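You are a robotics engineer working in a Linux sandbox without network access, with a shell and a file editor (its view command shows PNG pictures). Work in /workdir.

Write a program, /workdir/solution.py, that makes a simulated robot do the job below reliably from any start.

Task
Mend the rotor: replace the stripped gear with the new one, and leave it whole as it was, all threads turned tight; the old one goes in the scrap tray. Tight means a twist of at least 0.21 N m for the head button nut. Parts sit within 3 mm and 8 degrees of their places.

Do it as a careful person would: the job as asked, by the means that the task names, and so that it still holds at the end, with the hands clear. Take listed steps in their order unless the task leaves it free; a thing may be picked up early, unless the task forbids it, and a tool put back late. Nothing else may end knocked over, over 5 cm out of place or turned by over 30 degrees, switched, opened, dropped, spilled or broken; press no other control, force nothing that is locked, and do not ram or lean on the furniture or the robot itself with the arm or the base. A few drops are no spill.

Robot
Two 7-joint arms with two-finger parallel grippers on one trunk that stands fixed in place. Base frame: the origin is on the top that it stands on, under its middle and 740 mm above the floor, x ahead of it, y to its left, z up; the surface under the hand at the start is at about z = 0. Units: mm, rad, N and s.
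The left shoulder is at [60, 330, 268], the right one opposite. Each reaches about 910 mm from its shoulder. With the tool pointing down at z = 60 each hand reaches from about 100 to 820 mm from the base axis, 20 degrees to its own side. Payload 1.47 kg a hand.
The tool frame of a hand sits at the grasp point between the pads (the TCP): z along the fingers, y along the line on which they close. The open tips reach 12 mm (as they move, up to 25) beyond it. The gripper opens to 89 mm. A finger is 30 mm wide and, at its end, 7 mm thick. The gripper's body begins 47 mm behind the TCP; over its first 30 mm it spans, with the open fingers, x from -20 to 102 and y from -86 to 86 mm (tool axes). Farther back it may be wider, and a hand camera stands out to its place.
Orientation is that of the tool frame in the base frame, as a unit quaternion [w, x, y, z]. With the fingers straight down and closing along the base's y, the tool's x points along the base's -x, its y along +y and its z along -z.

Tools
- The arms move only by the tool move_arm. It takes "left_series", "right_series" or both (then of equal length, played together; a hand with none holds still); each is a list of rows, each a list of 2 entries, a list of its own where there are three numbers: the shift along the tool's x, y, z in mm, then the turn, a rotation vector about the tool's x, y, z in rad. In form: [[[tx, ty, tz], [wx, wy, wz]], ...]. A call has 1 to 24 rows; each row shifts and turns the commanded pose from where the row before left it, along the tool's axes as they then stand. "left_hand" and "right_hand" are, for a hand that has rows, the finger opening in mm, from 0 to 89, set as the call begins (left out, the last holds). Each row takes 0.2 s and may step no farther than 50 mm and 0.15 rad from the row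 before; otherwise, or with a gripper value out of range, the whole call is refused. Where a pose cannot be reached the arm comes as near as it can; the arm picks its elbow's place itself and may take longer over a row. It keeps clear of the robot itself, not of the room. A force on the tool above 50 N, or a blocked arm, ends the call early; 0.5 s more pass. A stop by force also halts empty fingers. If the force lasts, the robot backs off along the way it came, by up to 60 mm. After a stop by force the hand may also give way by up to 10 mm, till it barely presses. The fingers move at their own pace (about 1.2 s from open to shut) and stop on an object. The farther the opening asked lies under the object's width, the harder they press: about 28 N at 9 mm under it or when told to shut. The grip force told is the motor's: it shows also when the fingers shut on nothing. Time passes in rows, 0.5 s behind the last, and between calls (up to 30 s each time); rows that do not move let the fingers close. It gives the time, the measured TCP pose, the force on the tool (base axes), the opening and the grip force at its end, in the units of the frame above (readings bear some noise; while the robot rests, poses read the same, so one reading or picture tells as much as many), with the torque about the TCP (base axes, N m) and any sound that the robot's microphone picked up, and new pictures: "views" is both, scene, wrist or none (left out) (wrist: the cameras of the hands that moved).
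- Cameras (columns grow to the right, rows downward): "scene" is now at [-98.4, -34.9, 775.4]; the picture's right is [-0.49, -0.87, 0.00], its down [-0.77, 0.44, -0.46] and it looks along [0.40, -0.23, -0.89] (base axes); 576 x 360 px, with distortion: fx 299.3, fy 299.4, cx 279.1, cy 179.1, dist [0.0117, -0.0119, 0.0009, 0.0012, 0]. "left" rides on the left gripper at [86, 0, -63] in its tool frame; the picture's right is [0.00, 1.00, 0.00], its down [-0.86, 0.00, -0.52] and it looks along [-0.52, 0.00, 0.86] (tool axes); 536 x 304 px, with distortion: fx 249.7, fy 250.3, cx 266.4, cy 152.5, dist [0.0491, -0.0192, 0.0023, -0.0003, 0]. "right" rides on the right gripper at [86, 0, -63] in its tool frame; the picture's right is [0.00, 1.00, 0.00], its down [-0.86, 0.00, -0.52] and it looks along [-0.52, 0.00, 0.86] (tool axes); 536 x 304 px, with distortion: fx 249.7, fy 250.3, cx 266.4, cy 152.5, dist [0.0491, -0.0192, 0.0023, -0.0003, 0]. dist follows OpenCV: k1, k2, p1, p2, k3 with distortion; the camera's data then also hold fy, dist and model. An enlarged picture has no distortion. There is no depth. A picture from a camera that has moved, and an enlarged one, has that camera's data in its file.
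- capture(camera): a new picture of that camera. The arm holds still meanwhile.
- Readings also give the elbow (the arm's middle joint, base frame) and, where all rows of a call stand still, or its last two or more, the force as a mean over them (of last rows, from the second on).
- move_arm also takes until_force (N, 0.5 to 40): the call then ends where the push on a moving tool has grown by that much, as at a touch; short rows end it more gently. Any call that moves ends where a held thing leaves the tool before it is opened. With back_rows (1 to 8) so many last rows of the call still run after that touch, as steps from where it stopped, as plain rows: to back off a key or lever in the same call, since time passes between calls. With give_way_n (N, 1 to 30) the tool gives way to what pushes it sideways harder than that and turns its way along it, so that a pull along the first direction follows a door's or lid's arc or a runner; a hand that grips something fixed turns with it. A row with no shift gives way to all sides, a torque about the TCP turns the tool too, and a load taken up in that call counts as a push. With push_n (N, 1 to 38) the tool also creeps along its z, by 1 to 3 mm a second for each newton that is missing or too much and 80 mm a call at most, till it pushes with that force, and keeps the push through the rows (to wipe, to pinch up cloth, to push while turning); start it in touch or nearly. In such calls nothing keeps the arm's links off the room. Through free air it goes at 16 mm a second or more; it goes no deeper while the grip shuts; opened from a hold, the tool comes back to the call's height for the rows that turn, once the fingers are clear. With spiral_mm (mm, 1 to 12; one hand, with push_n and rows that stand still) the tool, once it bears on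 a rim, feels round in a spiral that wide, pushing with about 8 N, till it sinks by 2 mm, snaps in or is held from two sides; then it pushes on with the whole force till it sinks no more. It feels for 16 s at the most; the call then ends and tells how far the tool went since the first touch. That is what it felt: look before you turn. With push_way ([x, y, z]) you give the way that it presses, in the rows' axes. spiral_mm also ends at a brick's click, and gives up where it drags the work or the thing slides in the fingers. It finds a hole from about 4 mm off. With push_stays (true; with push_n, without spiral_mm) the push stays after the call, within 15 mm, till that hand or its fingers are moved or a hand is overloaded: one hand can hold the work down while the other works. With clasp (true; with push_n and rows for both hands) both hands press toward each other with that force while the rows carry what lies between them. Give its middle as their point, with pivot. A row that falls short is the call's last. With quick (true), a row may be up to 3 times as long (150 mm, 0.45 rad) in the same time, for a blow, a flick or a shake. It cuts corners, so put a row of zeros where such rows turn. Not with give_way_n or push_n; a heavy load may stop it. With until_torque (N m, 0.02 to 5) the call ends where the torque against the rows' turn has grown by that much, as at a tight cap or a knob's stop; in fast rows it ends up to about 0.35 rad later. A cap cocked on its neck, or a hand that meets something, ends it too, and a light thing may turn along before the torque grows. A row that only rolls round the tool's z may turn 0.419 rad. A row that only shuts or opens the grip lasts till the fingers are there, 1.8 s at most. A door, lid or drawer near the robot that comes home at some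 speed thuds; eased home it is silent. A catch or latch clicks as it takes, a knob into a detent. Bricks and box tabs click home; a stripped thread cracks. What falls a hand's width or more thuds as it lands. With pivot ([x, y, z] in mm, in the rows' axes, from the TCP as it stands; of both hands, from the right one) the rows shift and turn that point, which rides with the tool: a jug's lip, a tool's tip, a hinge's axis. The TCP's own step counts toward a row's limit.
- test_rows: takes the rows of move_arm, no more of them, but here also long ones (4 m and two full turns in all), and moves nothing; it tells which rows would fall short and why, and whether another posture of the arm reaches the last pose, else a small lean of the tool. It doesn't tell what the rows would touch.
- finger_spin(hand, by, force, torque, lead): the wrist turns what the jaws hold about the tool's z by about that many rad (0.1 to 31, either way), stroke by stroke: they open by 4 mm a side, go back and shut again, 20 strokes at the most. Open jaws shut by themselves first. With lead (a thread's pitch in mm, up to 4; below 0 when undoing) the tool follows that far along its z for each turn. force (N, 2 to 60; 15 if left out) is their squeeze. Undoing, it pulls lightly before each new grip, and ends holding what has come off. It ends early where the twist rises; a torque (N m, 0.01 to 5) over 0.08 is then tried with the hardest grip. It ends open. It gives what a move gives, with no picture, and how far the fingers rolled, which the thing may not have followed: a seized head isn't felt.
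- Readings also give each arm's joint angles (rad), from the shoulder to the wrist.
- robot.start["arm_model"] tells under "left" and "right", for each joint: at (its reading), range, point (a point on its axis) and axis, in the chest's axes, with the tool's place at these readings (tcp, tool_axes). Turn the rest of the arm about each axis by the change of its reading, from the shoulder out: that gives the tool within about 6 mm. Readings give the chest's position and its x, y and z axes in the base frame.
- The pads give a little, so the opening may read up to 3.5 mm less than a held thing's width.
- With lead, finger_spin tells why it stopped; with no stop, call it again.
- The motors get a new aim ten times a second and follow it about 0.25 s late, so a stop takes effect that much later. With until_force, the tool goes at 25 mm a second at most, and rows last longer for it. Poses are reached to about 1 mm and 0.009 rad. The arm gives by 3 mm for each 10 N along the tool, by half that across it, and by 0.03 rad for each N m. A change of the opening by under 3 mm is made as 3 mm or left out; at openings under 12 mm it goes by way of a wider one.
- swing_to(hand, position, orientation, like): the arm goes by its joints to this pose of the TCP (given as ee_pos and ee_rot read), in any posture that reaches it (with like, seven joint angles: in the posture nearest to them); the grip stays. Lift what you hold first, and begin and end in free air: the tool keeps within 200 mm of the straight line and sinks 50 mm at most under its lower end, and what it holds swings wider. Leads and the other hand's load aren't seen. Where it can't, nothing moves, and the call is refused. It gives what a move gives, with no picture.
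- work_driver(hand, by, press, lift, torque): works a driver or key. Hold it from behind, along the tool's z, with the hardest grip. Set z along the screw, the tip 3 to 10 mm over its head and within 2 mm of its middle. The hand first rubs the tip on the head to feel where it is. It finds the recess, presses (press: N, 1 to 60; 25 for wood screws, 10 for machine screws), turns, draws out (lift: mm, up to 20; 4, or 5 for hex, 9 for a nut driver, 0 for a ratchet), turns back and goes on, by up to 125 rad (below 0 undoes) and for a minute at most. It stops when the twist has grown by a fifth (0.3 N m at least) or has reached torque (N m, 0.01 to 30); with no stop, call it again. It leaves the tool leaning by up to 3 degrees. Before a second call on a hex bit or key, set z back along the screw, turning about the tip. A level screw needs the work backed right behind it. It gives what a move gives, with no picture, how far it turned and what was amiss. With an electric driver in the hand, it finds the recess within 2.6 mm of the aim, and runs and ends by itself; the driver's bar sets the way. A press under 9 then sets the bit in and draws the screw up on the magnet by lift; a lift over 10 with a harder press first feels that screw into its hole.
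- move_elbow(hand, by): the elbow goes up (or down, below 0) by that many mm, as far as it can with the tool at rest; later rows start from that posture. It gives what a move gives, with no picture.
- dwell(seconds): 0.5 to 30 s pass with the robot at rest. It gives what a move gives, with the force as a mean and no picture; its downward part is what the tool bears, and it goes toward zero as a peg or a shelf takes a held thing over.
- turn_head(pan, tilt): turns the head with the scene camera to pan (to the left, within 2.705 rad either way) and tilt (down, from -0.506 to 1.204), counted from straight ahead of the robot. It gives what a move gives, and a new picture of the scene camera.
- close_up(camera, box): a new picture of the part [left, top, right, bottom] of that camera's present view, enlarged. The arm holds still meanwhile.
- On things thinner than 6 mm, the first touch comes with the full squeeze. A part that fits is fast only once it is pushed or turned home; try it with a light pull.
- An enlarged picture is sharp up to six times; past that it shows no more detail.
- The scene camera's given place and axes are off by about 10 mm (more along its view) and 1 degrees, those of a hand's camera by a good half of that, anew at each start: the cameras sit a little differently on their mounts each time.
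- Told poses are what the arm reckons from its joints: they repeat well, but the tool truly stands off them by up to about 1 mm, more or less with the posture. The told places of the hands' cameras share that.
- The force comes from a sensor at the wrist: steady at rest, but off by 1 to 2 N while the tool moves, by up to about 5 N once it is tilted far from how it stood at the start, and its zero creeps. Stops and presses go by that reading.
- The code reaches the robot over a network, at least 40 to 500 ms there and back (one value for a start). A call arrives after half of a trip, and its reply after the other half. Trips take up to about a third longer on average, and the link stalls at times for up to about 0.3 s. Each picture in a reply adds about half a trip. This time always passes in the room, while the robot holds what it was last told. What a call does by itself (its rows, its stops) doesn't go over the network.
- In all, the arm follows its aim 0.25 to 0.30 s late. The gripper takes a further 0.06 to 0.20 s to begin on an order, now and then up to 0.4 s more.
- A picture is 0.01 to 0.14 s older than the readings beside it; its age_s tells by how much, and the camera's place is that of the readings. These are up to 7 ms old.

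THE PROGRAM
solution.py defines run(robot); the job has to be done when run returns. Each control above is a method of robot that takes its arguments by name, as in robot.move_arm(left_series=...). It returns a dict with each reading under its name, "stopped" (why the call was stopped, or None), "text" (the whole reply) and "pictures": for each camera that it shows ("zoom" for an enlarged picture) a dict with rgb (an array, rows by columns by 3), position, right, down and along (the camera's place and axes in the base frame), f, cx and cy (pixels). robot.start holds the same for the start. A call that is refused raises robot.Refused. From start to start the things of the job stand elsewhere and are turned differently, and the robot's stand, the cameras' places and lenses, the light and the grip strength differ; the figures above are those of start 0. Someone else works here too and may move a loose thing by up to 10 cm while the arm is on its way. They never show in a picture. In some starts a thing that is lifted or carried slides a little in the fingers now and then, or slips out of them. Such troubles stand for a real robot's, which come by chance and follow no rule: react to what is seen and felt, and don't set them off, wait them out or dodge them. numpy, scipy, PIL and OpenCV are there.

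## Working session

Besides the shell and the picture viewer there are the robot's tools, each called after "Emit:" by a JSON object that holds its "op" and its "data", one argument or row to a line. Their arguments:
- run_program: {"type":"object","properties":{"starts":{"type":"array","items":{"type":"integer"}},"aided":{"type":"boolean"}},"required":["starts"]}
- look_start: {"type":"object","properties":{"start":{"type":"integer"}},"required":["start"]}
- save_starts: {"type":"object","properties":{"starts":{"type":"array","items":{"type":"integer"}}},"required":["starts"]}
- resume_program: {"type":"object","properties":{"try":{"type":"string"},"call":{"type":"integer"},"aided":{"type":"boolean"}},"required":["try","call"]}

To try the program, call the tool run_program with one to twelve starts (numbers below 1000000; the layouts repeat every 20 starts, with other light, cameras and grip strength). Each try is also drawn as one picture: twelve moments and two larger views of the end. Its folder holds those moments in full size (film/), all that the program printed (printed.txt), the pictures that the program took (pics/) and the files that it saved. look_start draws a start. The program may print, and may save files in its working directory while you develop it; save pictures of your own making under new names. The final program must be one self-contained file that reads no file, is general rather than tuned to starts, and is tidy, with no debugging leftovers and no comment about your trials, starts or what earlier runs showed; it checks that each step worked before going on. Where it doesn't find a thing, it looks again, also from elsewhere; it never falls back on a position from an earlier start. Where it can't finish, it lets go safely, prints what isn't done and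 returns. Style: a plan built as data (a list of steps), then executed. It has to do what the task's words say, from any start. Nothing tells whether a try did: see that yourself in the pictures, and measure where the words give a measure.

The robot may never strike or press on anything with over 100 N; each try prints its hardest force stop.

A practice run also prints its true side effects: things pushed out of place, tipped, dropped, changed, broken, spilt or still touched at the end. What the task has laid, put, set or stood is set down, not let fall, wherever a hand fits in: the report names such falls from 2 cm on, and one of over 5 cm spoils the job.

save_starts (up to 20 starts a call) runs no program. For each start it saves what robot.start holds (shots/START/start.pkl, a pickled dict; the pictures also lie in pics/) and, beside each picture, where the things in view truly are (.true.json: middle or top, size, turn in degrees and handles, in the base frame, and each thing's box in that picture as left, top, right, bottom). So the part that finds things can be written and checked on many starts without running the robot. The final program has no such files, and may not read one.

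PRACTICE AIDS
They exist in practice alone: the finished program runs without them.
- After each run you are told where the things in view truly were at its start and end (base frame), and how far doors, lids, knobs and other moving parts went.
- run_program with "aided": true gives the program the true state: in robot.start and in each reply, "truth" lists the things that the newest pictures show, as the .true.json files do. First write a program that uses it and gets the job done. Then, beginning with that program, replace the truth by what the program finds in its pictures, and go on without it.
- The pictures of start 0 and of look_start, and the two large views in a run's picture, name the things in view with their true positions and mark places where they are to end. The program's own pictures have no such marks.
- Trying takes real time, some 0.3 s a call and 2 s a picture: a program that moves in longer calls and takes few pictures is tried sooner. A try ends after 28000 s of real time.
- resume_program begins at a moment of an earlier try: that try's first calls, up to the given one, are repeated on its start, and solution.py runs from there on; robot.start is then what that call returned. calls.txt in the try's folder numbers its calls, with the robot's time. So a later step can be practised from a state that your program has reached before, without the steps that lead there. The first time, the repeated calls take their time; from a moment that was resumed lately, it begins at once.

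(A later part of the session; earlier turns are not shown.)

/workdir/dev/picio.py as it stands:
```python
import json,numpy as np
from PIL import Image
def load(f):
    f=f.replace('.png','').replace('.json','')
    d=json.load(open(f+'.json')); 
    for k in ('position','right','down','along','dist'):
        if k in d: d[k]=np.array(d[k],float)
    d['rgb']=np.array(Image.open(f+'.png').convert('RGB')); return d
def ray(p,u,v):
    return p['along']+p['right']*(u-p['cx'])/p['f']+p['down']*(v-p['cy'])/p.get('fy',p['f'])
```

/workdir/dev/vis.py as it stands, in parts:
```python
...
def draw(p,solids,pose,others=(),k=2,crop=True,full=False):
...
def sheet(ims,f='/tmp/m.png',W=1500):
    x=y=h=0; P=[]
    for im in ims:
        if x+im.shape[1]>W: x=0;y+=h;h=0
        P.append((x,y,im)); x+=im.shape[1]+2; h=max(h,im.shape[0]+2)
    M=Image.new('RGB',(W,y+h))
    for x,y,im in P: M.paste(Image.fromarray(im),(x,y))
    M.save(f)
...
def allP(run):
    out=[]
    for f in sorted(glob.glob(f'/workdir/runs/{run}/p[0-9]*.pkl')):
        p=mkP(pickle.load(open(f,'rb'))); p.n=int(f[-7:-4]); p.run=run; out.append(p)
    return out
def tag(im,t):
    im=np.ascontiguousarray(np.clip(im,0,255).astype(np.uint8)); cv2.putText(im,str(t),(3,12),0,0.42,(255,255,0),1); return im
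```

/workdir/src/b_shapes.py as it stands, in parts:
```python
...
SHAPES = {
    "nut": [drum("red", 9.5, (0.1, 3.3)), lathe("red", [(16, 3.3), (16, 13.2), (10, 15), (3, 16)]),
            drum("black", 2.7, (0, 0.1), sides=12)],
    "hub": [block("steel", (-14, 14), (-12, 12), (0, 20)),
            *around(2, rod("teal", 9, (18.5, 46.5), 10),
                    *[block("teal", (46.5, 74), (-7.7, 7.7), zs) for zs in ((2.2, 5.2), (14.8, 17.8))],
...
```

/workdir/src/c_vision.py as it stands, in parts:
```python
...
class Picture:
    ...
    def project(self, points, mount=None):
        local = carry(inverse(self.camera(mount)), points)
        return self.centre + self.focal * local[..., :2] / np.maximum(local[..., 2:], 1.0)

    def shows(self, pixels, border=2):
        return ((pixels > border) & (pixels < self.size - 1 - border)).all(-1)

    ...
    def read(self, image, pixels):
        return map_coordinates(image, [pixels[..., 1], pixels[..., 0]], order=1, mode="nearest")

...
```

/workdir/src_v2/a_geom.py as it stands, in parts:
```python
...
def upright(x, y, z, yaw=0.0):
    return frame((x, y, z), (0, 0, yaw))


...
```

```bash
cd /workdir; python3 - <<'E'
exec(open('/workdir/dev/vis.py').read())
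ims=[]
def crop(p,n,r=(80,80),k=2):
    c=np.array(p.raw[n]['centre']); a=p.project(c+np.array([[i*r[0],j*r[1],l*12] for i in(-1,1) for j in(-1,1) for l in(-1,1)]))
    lo=np.maximum(a.min(0),0).astype(int); hi=(a.max(0)).astype(int)
    im=np.clip(p.rgb*p.lens.gains*0.9,0,255).astype(np.uint8)[lo[1]:hi[1],lo[0]:hi[0]]
    return tag(cv2.resize(im,None,fx=k,fy=k,interpolation=cv2.INTER_CUBIC),f"{p.n} {p.raw[n]['tilt']}")
PP=allP('025_start4'); c=0
for p in PP:
    if p.label[-1] in('identify','still_there') and p.raw['collar']['tilt']>50 and p.shows(p.project(np.array(p.raw['collar']['centre'])),20) and c<11:
        ims.append(crop(p,'collar',(14,14),1500/p.focal if p.label[-1]=='identify' else 500/p.focal)); c+=1
        if p.label[-1]=='identify' and p.focal>700: ims.append(draw(p,SHAPES['collar on its side'],upright(268.4,83.8,9,np.radians(30))))
c=0
for p in allP('025_start1'):
    if p.label[-1] in('identify','still_there') and p.raw['swashplate']['tilt']>50 and p.focal>600 and c<3: ims.append(crop(p,'swashplate',(34,34),900/p.focal)); c+=1
sheet(ims)
E
grep "support\|< identify" runs/025_start[14]/log.txt | sed 's/  */ /g' | cut -c24-130 | head -50
```

```text
: support ['driver on its side'] 16313 [282.9 25.7 9. 99.3 0. ]
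:< identify driver on its side [282.9 25.7 9. 99.3 0. ] true [282.0, 26.0, 23.0] 100.0 tilt 90 T90
: support ['driver on its back'] 20160 [278. 161.6 9. 130. 0. ]
:< identify driver on its back [278. 161.6 9. 130. 0. ] true [278.0, 162.0, 16.0] 129.0 tilt 180 T180
: support ['driver'] 20298 [304.9 22.6 9. 135.6 0. ]
: < identify driver [304.9 22.6 9. 135.6 0. ] err [-0.1 -0.4 0. ] -0.4 T0
: support ['swashplate'] 15052 [345.6 72.4 17.7 43.4 2.9]
: support ['swashplate on its back'] 33866 [345.6 72.1 9. -1. 0. ]
:< identify swashplate on its back [345.6 72.1 9. -1. 0. ] true [338.0, 82.0, 21.0] -137.0 tilt 180 T180
: support ['driver on its side'] 14670 [341.6 88.7 9. -57. 0. ]
:< identify driver on its side [341.6 88.7 9. -57. 0. ] true [342.0, 89.0, 23.0] -58.0 tilt 90 T90
: support ['driver'] 16972 [335.1 24.6 9. 90. 0. ]
: support ['driver on its back'] 19043 [335. 24.6 9. 152.4 0. ]
:< identify driver on its back [335. 24.6 9. 152.4 0. ] true [334.0, 25.0, 16.0] -28.0 tilt 180 T180
: support ['driver'] 19774 [328.5 112. 9. 128.4 0. ]
: < identify driver [328.5 112. 9. 128.4 0. ] err [ 0.5 -0. 0. ] -0.6 T0
: support ['swashplate'] 16240 [270.3 -2.2 9. -47.3 0. ]
: support ['swashplate on its back'] -3209 [270.4 -1.4 1.2 2.9 3.3]
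: < identify swashplate [270.3 -2.2 9. -47.3 0. ] err [0.9 0.1 0. ] -1.3 T0
: support ['collar on its side'] 7238 [268.4 83.8 9. 26.3 0. ]
: support ['collar on its side'] 7231 [ 268.4 83.8 9. -153.8 0. ]
: < identify collar on its side [268.4 83.8 9. 26.3 0. ] true [269.0, 84.0, 19.0] 30.0 tilt 90 T90
: support ['collar'] 7215 [178.6 -58.3 9. 0.1 0. ]
: < identify collar [178.6 -58.3 9. 0.1 0. ] err [-0.4 -0.3 0. ] -0.0 T0
: support ['nut on its side'] 15546 [263.3 80.5 9. 29.3 0. ]
: support ['nut on its side'] 15475 [ 263.4 80.2 9. -151. 0. ]
:< identify nut on its side [263.3 80.5 9. 29.3 0. ] true [263.0, 81.0, 25.0] 29.0 tilt 90 T90
: support ['nut'] 22271 [271.4 95.4 9. 0.3 0. ]
: support ['nut on its back'] 22310 [271.4 95.4 9. 0.6 0. ]
:< identify nut on its back [271.4 95.4 9. 0.6 0. ] true [271.0, 95.0, 17.0] 90.0 tilt 180 T180
: support ['nut on its side'] 15036 [ 272.5 86.6 9. -155.2 0. ]
: support ['nut on its side'] 14669 [272.4 86.9 9. 25.5 0. ]
: < identify nut on its side [ 272.5 86.6 9. -155.2 0. ] true [272.0, 87.0, 24.0] -150.0 tilt 90 T90
: support ['nut'] 23450 [266.2 115.7 9. 1.4 0. ]
: support ['nut on its back'] 22151 [266.2 115.7 9. 0.5 0. ]
: < identify nut [266.2 115.7 9. 1.4 0. ] err [ 0.2 -0.3 0. ] 0.0 T0
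```

View /tmp/m.png

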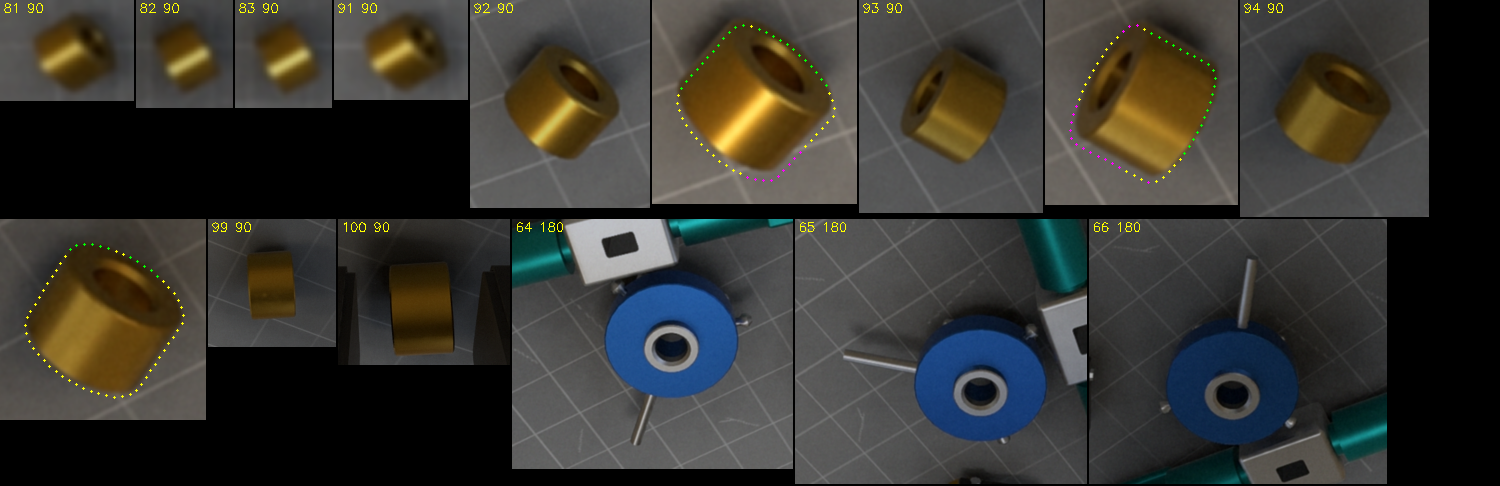

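```bash
cd /workdir && ls && wc -l src/* && cat build.sh && cat src/a_geom.py src/b_shapes.py
```

```text
build.sh
dev
pics
runs
shots
solution.py
src
src_v1
src_v2
start0
   92 src/a_geom.py
  124 src/b_shapes.py
  202 src/c_vision.py
  175 src/d_search.py
  200 src/e_arm.py
  229 src/f1_bench.py
  326 src/f2_hands.py
  249 src/f3_job.py
 1597 total
#!/bin/bash
cd /workdir; cat src/[a-f]*.py > solution.py
[ "$1" = dev ] && cat dev/hooks.py $2 >> solution.py
python3 -c "import ast;ast.parse(open('/workdir/solution.py').read())" && wc -l solution.py
"""Mend the rotor: strip the mast, scrap the old gear, fit the new one and rebuild the stack.

The right arm does the work and sees with its own camera. Lengths are in mm, angles in rad,
poses are 4 x 4 matrices in the base frame. A thing's own frame lies in the middle of its foot.
"""
from itertools import product

import cv2
import numpy as np
from scipy.ndimage import distance_transform_edt, map_coordinates, maximum_filter1d
from scipy.spatial import ConvexHull
from scipy.spatial.transform import Rotation

UP = np.array([0.0, 0.0, 1.0])


# ---------------------------------------------------------------- geometry

def frame(shift=(0, 0, 0), turn=(0, 0, 0)):
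    pose = np.eye(4)
    pose[:3, :3] = Rotation.from_rotvec(turn).as_matrix()
    pose[:3, 3] = shift
    return pose


def upright(x, y, z, yaw=0.0):
    return frame((x, y, z), (0, 0, yaw))


def carry(pose, points):
    return np.asarray(points) @ pose[:3, :3].T + pose[:3, 3]


def inverse(pose):
    return np.linalg.inv(pose)


def raised(pose, height):
    return frame(height * UP) @ pose


def turned(pose, yaw):
    return pose @ upright(0, 0, 0, yaw)


def at_height(pose, z):
    return raised(pose, z - pose[2, 3])


def turn_of(pose):
    return Rotation.from_matrix(pose[:3, :3]).as_rotvec()


def yaw_of(pose):
    return np.arctan2(pose[1, 0], pose[0, 0])


def lean_of(pose):
    return np.arccos(np.clip(pose[2, 2], -1, 1))


def wrap(angle, period=2 * np.pi):
    return (angle + period / 2) % period - period / 2


def yaw_between(pose, goal, period=2 * np.pi):
    """The least turn that makes a thing which repeats after period (0: a round one) look as at the goal."""
    return wrap(yaw_of(goal) - yaw_of(pose), period) if period else 0.0


def turned_like(pose, goal, period):
    """The pose that looks the same as this one and has the yaw nearest to the goal's."""
    return turned(pose, yaw_of(goal) - yaw_of(pose) - yaw_between(pose, goal, period))


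def distance(a, b):
    return np.linalg.norm(a[:3, 3] - b[:3, 3])


def alike(a, b):
    return distance(a, b) < 6 and np.linalg.norm(turn_of(inverse(a) @ b)) < 0.3


def pointing_down(heading, dip=0.0):
    """Tool axes with the camera looking along heading; dip lowers the camera's side."""
    return frame(turn=(0, 0, heading)) @ frame(turn=(0, np.pi - dip, 0))


def heading_of(tool):
    return np.arctan2(-tool[0, 1], tool[1, 1])


# ---------------------------------------------------------------- shapes

class Solid:
    """A convex piece of a thing."""

    def __init__(self, colour, points):
        hull = ConvexHull(points)
        self.colour = colour
        self.points = hull.points[hull.vertices]
        self.planes = np.unique(hull.equations.round(4), axis=0)

    def moved(self, pose):
        return Solid(self.colour, carry(pose, self.points))

    def depth(self, origin, rays):
        """How far along each ray it is met; infinite where it is missed."""
        gap = -(self.planes[:, :3] @ origin + self.planes[:, 3])
        rate = rays @ self.planes[:, :3].T
        rate[np.abs(rate) < 1e-9] = 1e-9
        reach = gap / rate
        enter = np.where(rate < 0, reach, 0).max(1)
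        leave = np.where(rate > 0, reach, np.inf).min(1)
        return np.where(enter < leave, enter, np.inf)


def block(colour, xs, ys, zs):
    return Solid(colour, [(x, y, z) for x in xs for y in ys for z in zs])


def lathe(colour, rings, x=0.0, y=0.0, sides=24):
    angles = np.arange(sides) * 2 * np.pi / sides
    return Solid(colour, [(x + r * np.cos(a), y + r * np.sin(a), z) for r, z in rings for a in angles])


def drum(colour, radius, zs, x=0.0, y=0.0, sides=24):
    return lathe(colour, [(radius, z) for z in zs], x, y, sides)


def rod(colour, radius, span, z, yaw=0.0):
    return drum(colour, radius, span, sides=16).moved(upright(0, 0, z, yaw) @ frame(turn=(0, np.pi / 2, 0)))


def around(count, *solids):
    return [s.moved(upright(0, 0, 0, 2 * np.pi * k / count)) for k in range(count) for s in solids]


def rounded_square(colour, half, corner, zs):
    angles = np.radians(np.arange(0, 91, 30))
    rim = [(half - corner + corner * np.cos(a), half - corner + corner * np.sin(a)) for a in angles]
    return Solid(colour, [(i * x, j * y, z) for x, y in rim for i in (-1, 1) for j in (-1, 1) for z in zs])


def corners(solids):
    return np.concatenate([solid.points for solid in solids])


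def centred(solids, pose):
    """The pose shifted so that the solids stand on the level 0, their middle over the origin."""
    points = carry(pose, corners(solids))
    return frame(-np.append((points.min(0) + points.max(0))[:2] / 2, points[:, 2].min())) @ pose


def lying(name, roll, yaw=0.0):
    """A part's body when it has been turned by yaw and then rolled over by roll, in degrees."""
    body = [solid for solid in SHAPES[name] if solid.colour != "plain"]
    pose = centred(body, frame(turn=(np.radians(roll), 0, 0)) @ upright(0, 0, 0, np.radians(yaw)))
    return [solid.moved(pose) for solid in body]


SHAPES = {
    "nut": [drum("red", 9.5, (0.1, 3.3)), lathe("red", [(16, 3.3), (16, 13.2), (10, 15), (3, 16)]),
            drum("black", 2.7, (0, 0.1), sides=12)],
    "hub": [block("steel", (-14, 14), (-12, 12), (0, 20)),
            *around(2, rod("teal", 9, (18.5, 46.5), 10),
                    *[block("teal", (46.5, 74), (-7.7, 7.7), zs) for zs in ((2.2, 5.2), (14.8, 17.8))],
                    drum("steel", 2.2, (2, 18), x=66, sides=12), drum("steel", 4, (17.8, 19.4), x=66, sides=12))],
    "driver": [drum("brass", 12, (0.5, 14)), *around(2, block("dark", (-4, 24), (12, 15.5), (4, 10)))],
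    "swashplate": [drum("blue", 22, (0.7, 12)), drum("blue", 15, (12, 16.6)), drum("steel", 16.3, (16.6, 17.9)),
                   drum("brass", 8, (17.9, 22.3)), rod("plain", 1.8, (22, 46), 5.8, np.pi / 2)],
    "bridge": [block("red", (-8.5, 8.5), (15, 36), (0, 9)), block("red", (-76, 76), (-15, 15), (0, 9)),
               drum("steel", 12, (9, 14)), block("plain", (-8, 8), (36, 40), (0, 34)),
               *around(2, drum("hole", 3, (9, 9.1), x=67.2, sides=12))],
    "collar": [drum("brass", 10.5, (0, 13.5))],
    "old gear": [drum("tan", 49, (0, 8), sides=40), drum("plain", 14, (8, 22))],
    "new gear": [drum("plain", 49.3, (0, 7.9), sides=40), drum("white", 49.3, (7.9, 8), sides=40),
                 drum("plain", 13, (8, 22)), *around(6, drum("hole", 8.5, (8, 8.1), x=30, sides=16))],
    "tray": [rounded_square("red", 70, 13, (0, 24.5))],
    "stand": [block("dark", (-85, 85), (-60, 60), (0, 15)), block("brass", (-30, 30), (-62, -53), (15, 15.2)),
              drum("plain", 36, (26, 34)), drum("plain", 5, (34, 157), sides=8),
              *around(2, drum("plain", 6, (15, 83), x=67, sides=8))],
    "board": [block("grey", (-365, 365), (-140, 140), (0, 9))],
}
# The turn after which a thing looks the same again; 0 for a round one.
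PERIODS = {"nut": 0, "collar": 0, "swashplate": 0, "old gear": 0, "new gear": np.pi / 3, "tray": np.pi / 2,
           "hub": np.pi, "driver": np.pi, "board": np.pi, "bridge": 2 * np.pi, "stand": 2 * np.pi}

# A fallen part counts as a shape of its own for each way it can lie. On its side, its top faces along -y.
LIES = {name: [f"{name} on its side", f"{name} on its back"] for name in ("nut", "hub", "driver", "swashplate")}
LIES["collar"] = ["collar on its side"]
for part, lies in LIES.items():
    for lie, roll in zip(lies, (90, 180)):
        SHAPES[lie] = lying(part, roll, -54 if lie == "driver on its side" else 0)
        PERIODS[lie] = PERIODS[part] if roll == 180 else np.pi

BOARD_TOP = 9.0
TRAY_FLOOR = 4.0
MAST_TOP = 157.0
SEATS = {"old gear": 34, "collar": 56, "bridge": 70, "swashplate": 84, "driver": 108, "hub": 126, "nut": 146}
SEATS["new gear"] = SEATS["old gear"]


def tip_reach(gap):
    """How far the finger tips reach beyond the TCP at an opening."""
    return np.interp(gap, [0, 21, 30, 44, 60, 89], [24.8, 25.4, 25.1, 24.0, 21.4, 12.6])


def fingers(gap, spare):
    """Both fingers in the tool frame, grown by spare."""
    tip, pad = tip_reach(gap), gap / 2
    rows = [(tip + spare, 7), (tip - 15, 13), (tip - 40, 27), (-47, 45)]
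    return around(2, Solid("hand", [(x, y, z) for x in (-15 - spare, 15 + spare) for z, thick in rows
                                    for y in (pad - spare / 2, pad + thick + spare)]))
```

```bash
cd /workdir && cat src/c_vision.py src/d_search.py
```

```text
# ---------------------------------------------------------------- pictures

def ramp(value, low, high):
    return np.clip((value - low) / (high - low), 0, 1)


SHADES = {
    "red": lambda r, g, b: ramp((r - g) / (r + 12), 0.3, 0.56),
    "teal": lambda r, g, b: ramp((np.minimum(g, 2 * g - b) - r) / (g + 12), 0.15, 0.45),
    "blue": lambda r, g, b: ramp((b - np.maximum(r, g)) / (b + 12), 0.1, 0.32),
    "brass": lambda r, g, b: ramp((g - b) / (g + 12), 0.3, 0.54),
    "tan": lambda r, g, b: ramp((g - b) / (g + 12), 0.12, 0.4) * (1 - SHADES["red"](r, g, b)),
    "grey": lambda r, g, b: 1 - ramp((np.maximum(r, g) - b) / (g + 12), 0.12, 0.32),
    "dark": lambda r, g, b: np.clip(np.log(100 / (g + 1)) / 0.47, -0.3, 2.0),
    "black": lambda r, g, b: 1 - ramp(r, 25, 70),
    "white": lambda r, g, b: np.clip(np.log((np.minimum(g, b) + 1) / 100) / 0.47, -0.8, 1.3),
}
ALIKE = {"white": ["white", "plain", "steel"], "brass": ["brass", "tan"], "tan": ["brass", "tan"]}


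class Lens:
    """What is learnt about the hand camera: its colour cast and how it sits on its mount."""

    def __init__(self):
        self.gains = np.ones(3)
        self.mount = np.zeros(6)

    def balance(self, rgb):
        """Scale the colours so that the grey board reads 100 in each."""
        rows, columns = rgb.shape[:2]
        pixels = cv2.blur(rgb, (3, 3))[rows // 5:rows * 2 // 3, columns // 6:-columns // 6].reshape(-1, 3) + 1.0
        warmth = np.log(pixels[:, 0] / pixels[:, 2])
        grey = np.median(pixels[np.abs(warmth) < np.percentile(np.abs(warmth), 50)], axis=0)
        self.gains = 100 / grey


def told_pose(data):
    axes = np.array([data["right"], data["down"], data["along"]]).T
    return frame(data["position"], Rotation.from_matrix(axes).as_rotvec())


class Picture:
    def __init__(self, data, tool, gap, lens):
        self.lens, self.tool, self.gap = lens, tool, gap
        self.load = []  # the solids of a held part, which hide what lies behind them
        self.rgb = cv2.GaussianBlur(data["rgb"].astype(np.float32), (0, 0), 0.6)
        self.focal, self.centre = data["f"], np.array([data["cx"], data["cy"]]) - 0.5
        self.size = np.array(self.rgb.shape[1::-1])
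        self.told = told_pose(data)
        self.shades = {}

    def camera(self, mount=None):
        mount = self.lens.mount if mount is None else mount
        axes, pose = self.tool[:3, :3], self.told.copy()
        pose[:3, 3] += axes @ mount[:3]
        pose[:3, :3] = frame(turn=axes @ mount[3:])[:3, :3] @ pose[:3, :3]
        return pose

    def project(self, points, mount=None):
        local = carry(inverse(self.camera(mount)), points)
        return self.centre + self.focal * local[..., :2] / np.maximum(local[..., 2:], 1.0)

    def shows(self, pixels, border=2):
        return ((pixels > border) & (pixels < self.size - 1 - border)).all(-1)

    def colours(self):
        return self.rgb * self.lens.gains

    def shade(self, colour):
        if colour not in self.shades:
            self.shades[colour] = SHADES[colour](*self.colours().transpose(2, 0, 1))
        return self.shades[colour]

    def read(self, image, pixels):
        return map_coordinates(image, [pixels[..., 1], pixels[..., 0]], order=1, mode="nearest")

    def first_met(self, pixels, scene):
        """For each pixel, the number of the nearest solid in a list of (solid, pose); -1 for none."""
        camera = self.camera()
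        rays = np.c_[(pixels - self.centre) / self.focal, np.ones(len(pixels))] @ camera[:3, :3].T
        nearest, met = np.full(len(pixels), np.inf), np.full(len(pixels), -1)
        for number, (solid, pose) in enumerate(scene):
            corners = self.project(carry(pose, solid.points))
            near = np.flatnonzero(((pixels >= corners.min(0)) & (pixels <= corners.max(0))).all(1))
            depth = solid.depth(carry(inverse(pose), camera[:3, 3]), rays[near] @ pose[:3, :3])
            closer = depth < nearest[near]
            nearest[near[closer]], met[near[closer]] = depth[closer], number
        return met

    def hand(self):
        spare = 1.5 if self.lens.mount.any() else 6.0
        return [(solid, self.tool) for solid in fingers(self.gap, spare)] + self.load


def placed(things):
    return [(solid, pose) for name, pose in things.items() for solid in SHAPES[name]]


# ---------------------------------------------------------------- matching shapes to pictures

def outline(picture, solids, pose, others):
    """Points on the visible colour borders of a shape: own place, outward normal in the picture, colour."""
    scene = [(solid, pose) for solid in solids] + others + picture.hand()
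    colours = np.array([solid.colour for solid, _ in scene] + ["none"])
    points, normals, owners = [], [], []
    for number, solid in enumerate(solids):
        if solid.colour not in SHADES and solid.colour not in ("hole", "steel"):
            continue
        pixels = picture.project(carry(pose, solid.points))
        ring = ConvexHull(pixels).vertices
        ring = np.append(ring, ring[0])
        sides = np.diff(pixels[ring], axis=0)
        lengths = np.linalg.norm(sides, axis=1)
        run = np.append(0, np.cumsum(lengths))
        steps = np.linspace(0, run[-1], int(np.clip(run[-1] / 4, 12, 120)), endpoint=False) + 0.5
        side = np.searchsorted(run, steps).clip(1, len(sides)) - 1
        points.append(np.stack([np.interp(steps, run, axis) for axis in solid.points[ring].T], 1))
        normals.append(sides[side][:, ::-1] * (1, -1) / lengths[side, None])
        owners.append(np.full(len(steps), number))
    points, normals, owners = np.concatenate(points), np.concatenate(normals), np.concatenate(owners)
    pixels = picture.project(carry(pose, points))
    probes = np.concatenate([pixels + k * normals for k in (-0.4, 0.4, -2, 2)])
    met = picture.first_met(probes, scene).reshape(4, -1)
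    inner, outer = colours[met[2]], colours[met[3]]
    own = np.isin(inner, list(SHADES))
    keep = (picture.shows(pixels, 4) & (met[0] == owners) & (inner == colours[owners]) & (inner != outer)
            & (outer == colours[met[1]]) & (outer != "hand") & (own | np.isin(outer, list(SHADES)) & (met[3] < len(solids))))
    return points[keep], np.where(own[:, None], normals, -normals)[keep], np.where(own, inner, outer)[keep]


def find_borders(picture, pixels, normals, colours, reach):
    """How far along its normal each colour really ends, in pixels; nan where no border is seen."""
    steps = np.arange(-reach - 3.0, reach + 3.1, 0.5)
    track = pixels[:, None] + steps[:, None] * normals[:, None]
    profile = np.zeros(track.shape[:2])
    for colour in set(colours):
        profile[colours == colour] = picture.read(picture.shade(colour), track[colours == colour])
    weights = np.array([[1, 2, 3, 3, 2, 0, -2, -3, -3, -2, -1]]) / 11.0
    drop = cv2.filter2D(profile, -1, weights)[:, 5:-5]
    steps, rows = steps[5:-5], np.arange(len(drop))
    best = (drop - 0.25 * np.abs(steps) / reach)[:, 1:-1].argmax(1) + 1
    before, peak, after = (drop[rows, best + k] for k in (-1, 0, 1))
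    fine = np.clip(0.5 * (after - before) / np.maximum(2 * peak - before - after, 1e-6), -1, 1)
    return np.where(peak > 0.3, steps[best] + 0.5 * fine, np.nan)


def nudged(pose, change):
    return pose @ frame(change[:3], change[3:6])


def fit(solids, guess, pictures, slack, others=(), reach=6.0, calibrate=False):
    """Fit a shape's pose to the colour borders in pictures.

    slack is how far each of the pose's six numbers may plausibly be off, in its own axes. With
    calibrate, the camera's mount is fitted too. Gives the pose and the share of borders that agree.
    """
    lens = pictures[0].lens
    slack = np.append(slack, np.array([6, 6, 6, 0.015, 0.015, 0.015]) * calibrate)
    free, state = np.flatnonzero(slack), np.append(np.zeros(6), lens.mount)
    agree = 0.0
    for share in (1, 1, 0.6, 0.4, 0.2, 0.1, 0.1):
        pose, rates, misses = nudged(guess, state), [], []
        for picture in pictures:
            points, normals, colours = outline(picture, solids, pose, list(others))
            if len(points) < 8:
                continue
            per_mm = picture.focal / distance(picture.told, pose)
            window = max(3, int(share * reach * per_mm))
            pixels = picture.project(carry(pose, points))
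            misses.append(np.stack([find_borders(picture, pixels, normals, colours, window),
                                    np.full(len(points), max(window / 4, 0.4 * per_mm)),
                                    np.full(len(points), max(1.5, 0.8 * per_mm))], 1))
            tries = [state + 1e-3 * slack * (np.arange(12) == k) for k in free]
            rates.append(np.stack([((picture.project(carry(nudged(guess, s), points), s[6:]) - pixels)
                                    * normals).sum(1) * 1e3 for s in tries], 1))
        if not misses:
            return guess, 0.0
        (miss, scale, limit), rate = np.concatenate(misses).T, np.concatenate(rates)
        seen, step = ~np.isnan(miss), np.zeros(len(free))
        miss = np.where(seen, miss, 0)
        for _ in range(4):
            weight = seen / (1 + ((miss - rate @ step) / scale) ** 2) / (3 * scale) ** 2
            step = np.linalg.solve(rate.T * weight @ rate + np.eye(len(free)),
                                   rate.T * weight @ miss - state[free] / slack[free])
        state[free] += step * slack[free]
        lens.mount = state[6:].copy()
        agree = np.mean(seen & (np.abs(miss - rate @ step) < limit))
    return nudged(guess, state), agree


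def support(solids, pose, pictures, others):
    """How many more of a shape's pixels show its colours than not."""
    total = 0.0
    for picture in pictures:
        pixels = np.argwhere(np.ones(picture.size))
        met = picture.first_met(pixels, [(solid, pose) for solid in solids] + others + picture.hand())
        for number, solid in enumerate(solids):
            if solid.colour in SHADES:
                total += (2 * picture.read(picture.shade(solid.colour), pixels[met == number]).clip(0, 1) - 1).sum()
    return total


def pin_turned(pose, pictures, arc=np.pi):
    """The swashplate's pose, turned by arc at most to where its steel pin is seen; None if it is not seen."""
    turns, across = np.arange(-arc, arc, 0.005), np.linspace(-3.9, 3.9, 27)
    x, y = np.meshgrid(across, np.arange(27, 45, 1.5))
    cos, sin = np.cos(turns)[:, None, None], np.sin(turns)[:, None, None]
    points = carry(pose, np.stack([cos * x - sin * y, sin * x + cos * y, 5.5 + 0 * cos * x], -1))
    weights = np.interp(np.abs(across[1:] + across[:-1]) / 2, (1.9, 2.7), (1, -1))
    score = np.zeros(len(turns))
    for picture in pictures:
        pixels = picture.project(points)
        middle = pixels[:, :, 13].reshape(-1, 2)
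        visible = picture.shows(middle) & (picture.first_met(middle, picture.hand()) < 0)
        light = picture.read(np.log(picture.rgb[..., 1] + 10), pixels) * visible.reshape(len(turns), -1, 1)
        streaks = np.sqrt(np.abs(np.median(np.diff(light), axis=1))) * weights
        score += np.minimum(streaks[:, :13].sum(1), streaks[:, 13:].sum(1)) + streaks.sum(1) / 2
    score = np.convolve(score, np.hanning(9) / 4, "same")
    return turned(pose, turns[score.argmax()]) if score.max() > 1.4 else None


# ---------------------------------------------------------------- the table from above

CELL = 2.0
CORNER = np.array([0.0, -700.0])
GRID = np.stack(np.meshgrid(*[low + CELL * np.arange(n) for low, n in zip(CORNER, (330, 600))], indexing="ij"), -1)


def cells(points):
    index = np.rint((points[..., :2] - CORNER) / CELL).astype(int)
    return index[..., 0].clip(0, GRID.shape[0] - 1), index[..., 1].clip(0, GRID.shape[1] - 1)


def paint(image, spots, value):
    """Fill the convex hull of spots, given as (column, row)."""
    hull = cv2.convexHull(np.rint(spots * 16).clip(-1e6, 1e6).astype(np.int32))
    return cv2.fillConvexPoly(image, hull, value, shift=4)


def from_above(pictures, image_of, z, hidden, grid=GRID):
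    """An image laid onto the level z; 0 where the hand or a hidden solid is in the way."""
    total, count = np.zeros((2, *grid.shape[:2]), np.float32)
    for picture in pictures:
        covered = np.zeros(picture.rgb.shape[:2], np.float32)
        for solid, pose in hidden + picture.hand():
            paint(covered, picture.project(carry(pose, solid.points)), 1)
        pixels = picture.project(np.dstack([grid, np.full(grid.shape[:2], z)]))
        seen = picture.shows(pixels) & (picture.read(cv2.dilate(covered, np.ones((5, 5))), pixels) == 0)
        total += seen * picture.read(image_of(picture), pixels)
        count += seen
    return total / np.maximum(count, 1)


def templates(solids, period):
    """A shape seen from above: for each yaw, a filter for each colour that favours it inside and not beside."""
    half = int(max(np.hypot(*solid.points[:, :2].T).max() for solid in solids) / CELL) + 7
    for yaw in np.arange(0, period or 0.01, min(0.17, 6 / half)):
        plan = np.zeros((2 * half + 1,) * 2, np.uint8)
        for number, solid in enumerate(solids):
            paint(plan, carry(upright(0, 0, 0, yaw), solid.points)[:, 1::-1] / CELL + half, number + 1)
        colours, filters = np.array(["none"] + [solid.colour for solid in solids])[plan], {}
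        for colour in set(colours.flat) & set(SHADES):
            inside = (colours == colour).astype(np.float32)
            beside = cv2.dilate(inside, cv2.getStructuringElement(cv2.MORPH_ELLIPSE, (11, 11))) - inside
            filters[colour] = (inside / inside.sum() - beside / beside.sum()) * np.sqrt(inside.sum())
        total = sum(kernel.clip(0).sum() for kernel in filters.values())
        yield yaw, {colour: kernel / total for colour, kernel in filters.items()}


def likely_places(solids, period, levels, pictures, known, near=None):
    """The few upright poses at which a shape's colours match the pictures best, with their scores.

    Known solids of a like colour are left out of account. near is a point and a distance to keep within.
    """
    solids = sorted(solids, key=lambda solid: solid.points[:, 2].max())
    tops = {solid.colour: solid.points[:, 2].max() - 1 for solid in solids[::-1] if solid.colour in SHADES}
    filters, grid, allowed = list(templates(solids, period)), GRID, True
    if near:
        point, span = near
        rows, columns = cells(point + (span + 90) * np.array([[-1], [1]]))
        grid = GRID[rows[0]:rows[1] + 1, columns[0]:columns[1] + 1]
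        allowed = np.linalg.norm(grid - point[:2], axis=-1) < span
    found = []
    for level in levels:
        views = {}
        for colour, top in tops.items():
            hidden = [(solid, pose) for solid, pose in known if solid.colour in ALIKE.get(colour, [colour])]
            views[colour] = from_above(pictures, lambda picture: picture.shade(colour), level + top, hidden, grid)
        for yaw, kernels in filters:
            score = allowed * sum(cv2.filter2D(views[colour], -1, kernel, borderType=cv2.BORDER_CONSTANT)
                                  for colour, kernel in kernels.items())
            for _ in range(3):
                row, column = np.unravel_index(score.argmax(), score.shape)
                found.append((score[row, column], upright(*grid[row, column], level, yaw)))
                score[max(row - 10, 0):row + 11, max(column - 10, 0):column + 11] = 0
    places = []
    for score, pose in sorted(found, key=lambda entry: -entry[0]):
        if score > 0.28 and all(distance(pose, other) > 20 or abs(yaw_between(pose, other, period)) > 2
                                for _, other in places):
            places.append((score, pose))
    return places[:3]


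def best_of(solids, places, pictures, others):
    """The best fitting of some likely places, or None where none fits."""
    best, place = 0.0, None
    for score, guess in places:
        pose, agree = fit(solids, guess, pictures, (10, 10, 3, 0, 0, 0.2), others, reach=10)
        if agree > 0.42 and agree + score > best:
            best, place = agree + score, pose
    return place


def clutter_in(pictures, board, things):
    """Where on the board something coloured stands that is none of the known things."""
    def tint(picture):
        warmth = np.log((picture.rgb[..., 0] + 5) / (picture.rgb[..., 2] + 5))
        usual = (cv2.medianBlur(np.uint8(np.clip(128 + 200 * warmth, 0, 255)), 41) - 128.0) / 200
        return np.abs(warmth - usual).astype(np.float32)

    return (from_above(pictures, tint, BOARD_TOP, placed(things)) > 0.2) & (board_margin(board) > 12)


def board_margin(board):
    """For each cell, how far inside the board's edge it lies."""
    local = carry(inverse(board), np.dstack([GRID, 0 * GRID[..., 0]]))[..., :2]
    return (SHAPES["board"][0].points[:, :2].max(0) - np.abs(local)).min(-1)


# ---------------------------------------------------------------- room for the hand

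def hand_points(gap):
    """Points on the underside of the fingers, the gripper and its camera, in the tool frame."""
    tip, pad = tip_reach(gap), gap / 2
    points = [(x, side * (pad + out), z) for x in np.linspace(-15, 15, 5) for side in (-1, 1)
              for out, z in ((0, tip), (7, tip), (13, tip - 15), (20, tip - 28), (27, tip - 40), (43, -47))]
    for xs, ys, zs in (((-24, 24), 45, (-47, -110, -170)), ((62, 108), 24, (-47, -95)), ((-56, -32), 25, (-82,)),
                       ((-35, 35), 35, (-240,))):
        points += [(x, y, z) for x in np.linspace(*xs, 5) for y in np.linspace(-ys, ys, 7) for z in zs]
    return np.array(points)


def foot_points(name):
    """Points that cover a thing's underside, in its own frame."""
    plan = np.zeros((101, 101), np.uint8)
    for solid in SHAPES[name]:
        paint(plan, solid.points[:, 1::-1] / CELL + 50, 1)
    chosen = plan - cv2.erode(plan, np.ones((3, 3)))
    chosen[::2, ::2], chosen[1::2, 1::2] = 0, 0
    chosen[::4, ::4] |= plan[::4, ::4]
    return np.c_[(np.argwhere(chosen) - 50) * CELL, np.full(chosen.sum(), 2.0)]


class Room:
    """How far points are, sideways, from anything that reaches up to them; below 0 inside it."""

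    LEVELS = np.array([3, 9.2, 20, 24, 28, 32, 36, 44, 55, 70, 85, 100, 120, 150, 180, 220])

    def __init__(self, scene, board, clutter):
        far_edge = carry(board, SHAPES["board"][0].points)[:, 0].max()
        heights = np.clip((GRID[..., 0] - far_edge - 8) / 0.45, 0, 270)  # the leaflet leans back behind the board
        heights[board_margin(board) > 0] = BOARD_TOP
        heights[clutter] = BOARD_TOP + 13
        for y in (-330, 0, 330):  # the robot's own feet
            heights[np.hypot(GRID[..., 0] - 40, GRID[..., 1] - y) < 60] = 270
        for solid, pose in scene:
            points = carry(pose, solid.points)
            cover = paint(np.zeros(heights.shape), (points[:, :2] - CORNER)[:, ::-1] / CELL, points[:, 2].max())
            heights = np.maximum(heights, cover)
        self.gaps = CELL * np.stack([distance_transform_edt(heights < level) - distance_transform_edt(heights >= level)
                                     for level in self.LEVELS])

    def around(self, points):
        level = (np.searchsorted(self.LEVELS, points[..., 2] - 1, "right") - 1).clip(0)
        return self.gaps[(level, *cells(points))].min(-1)
```

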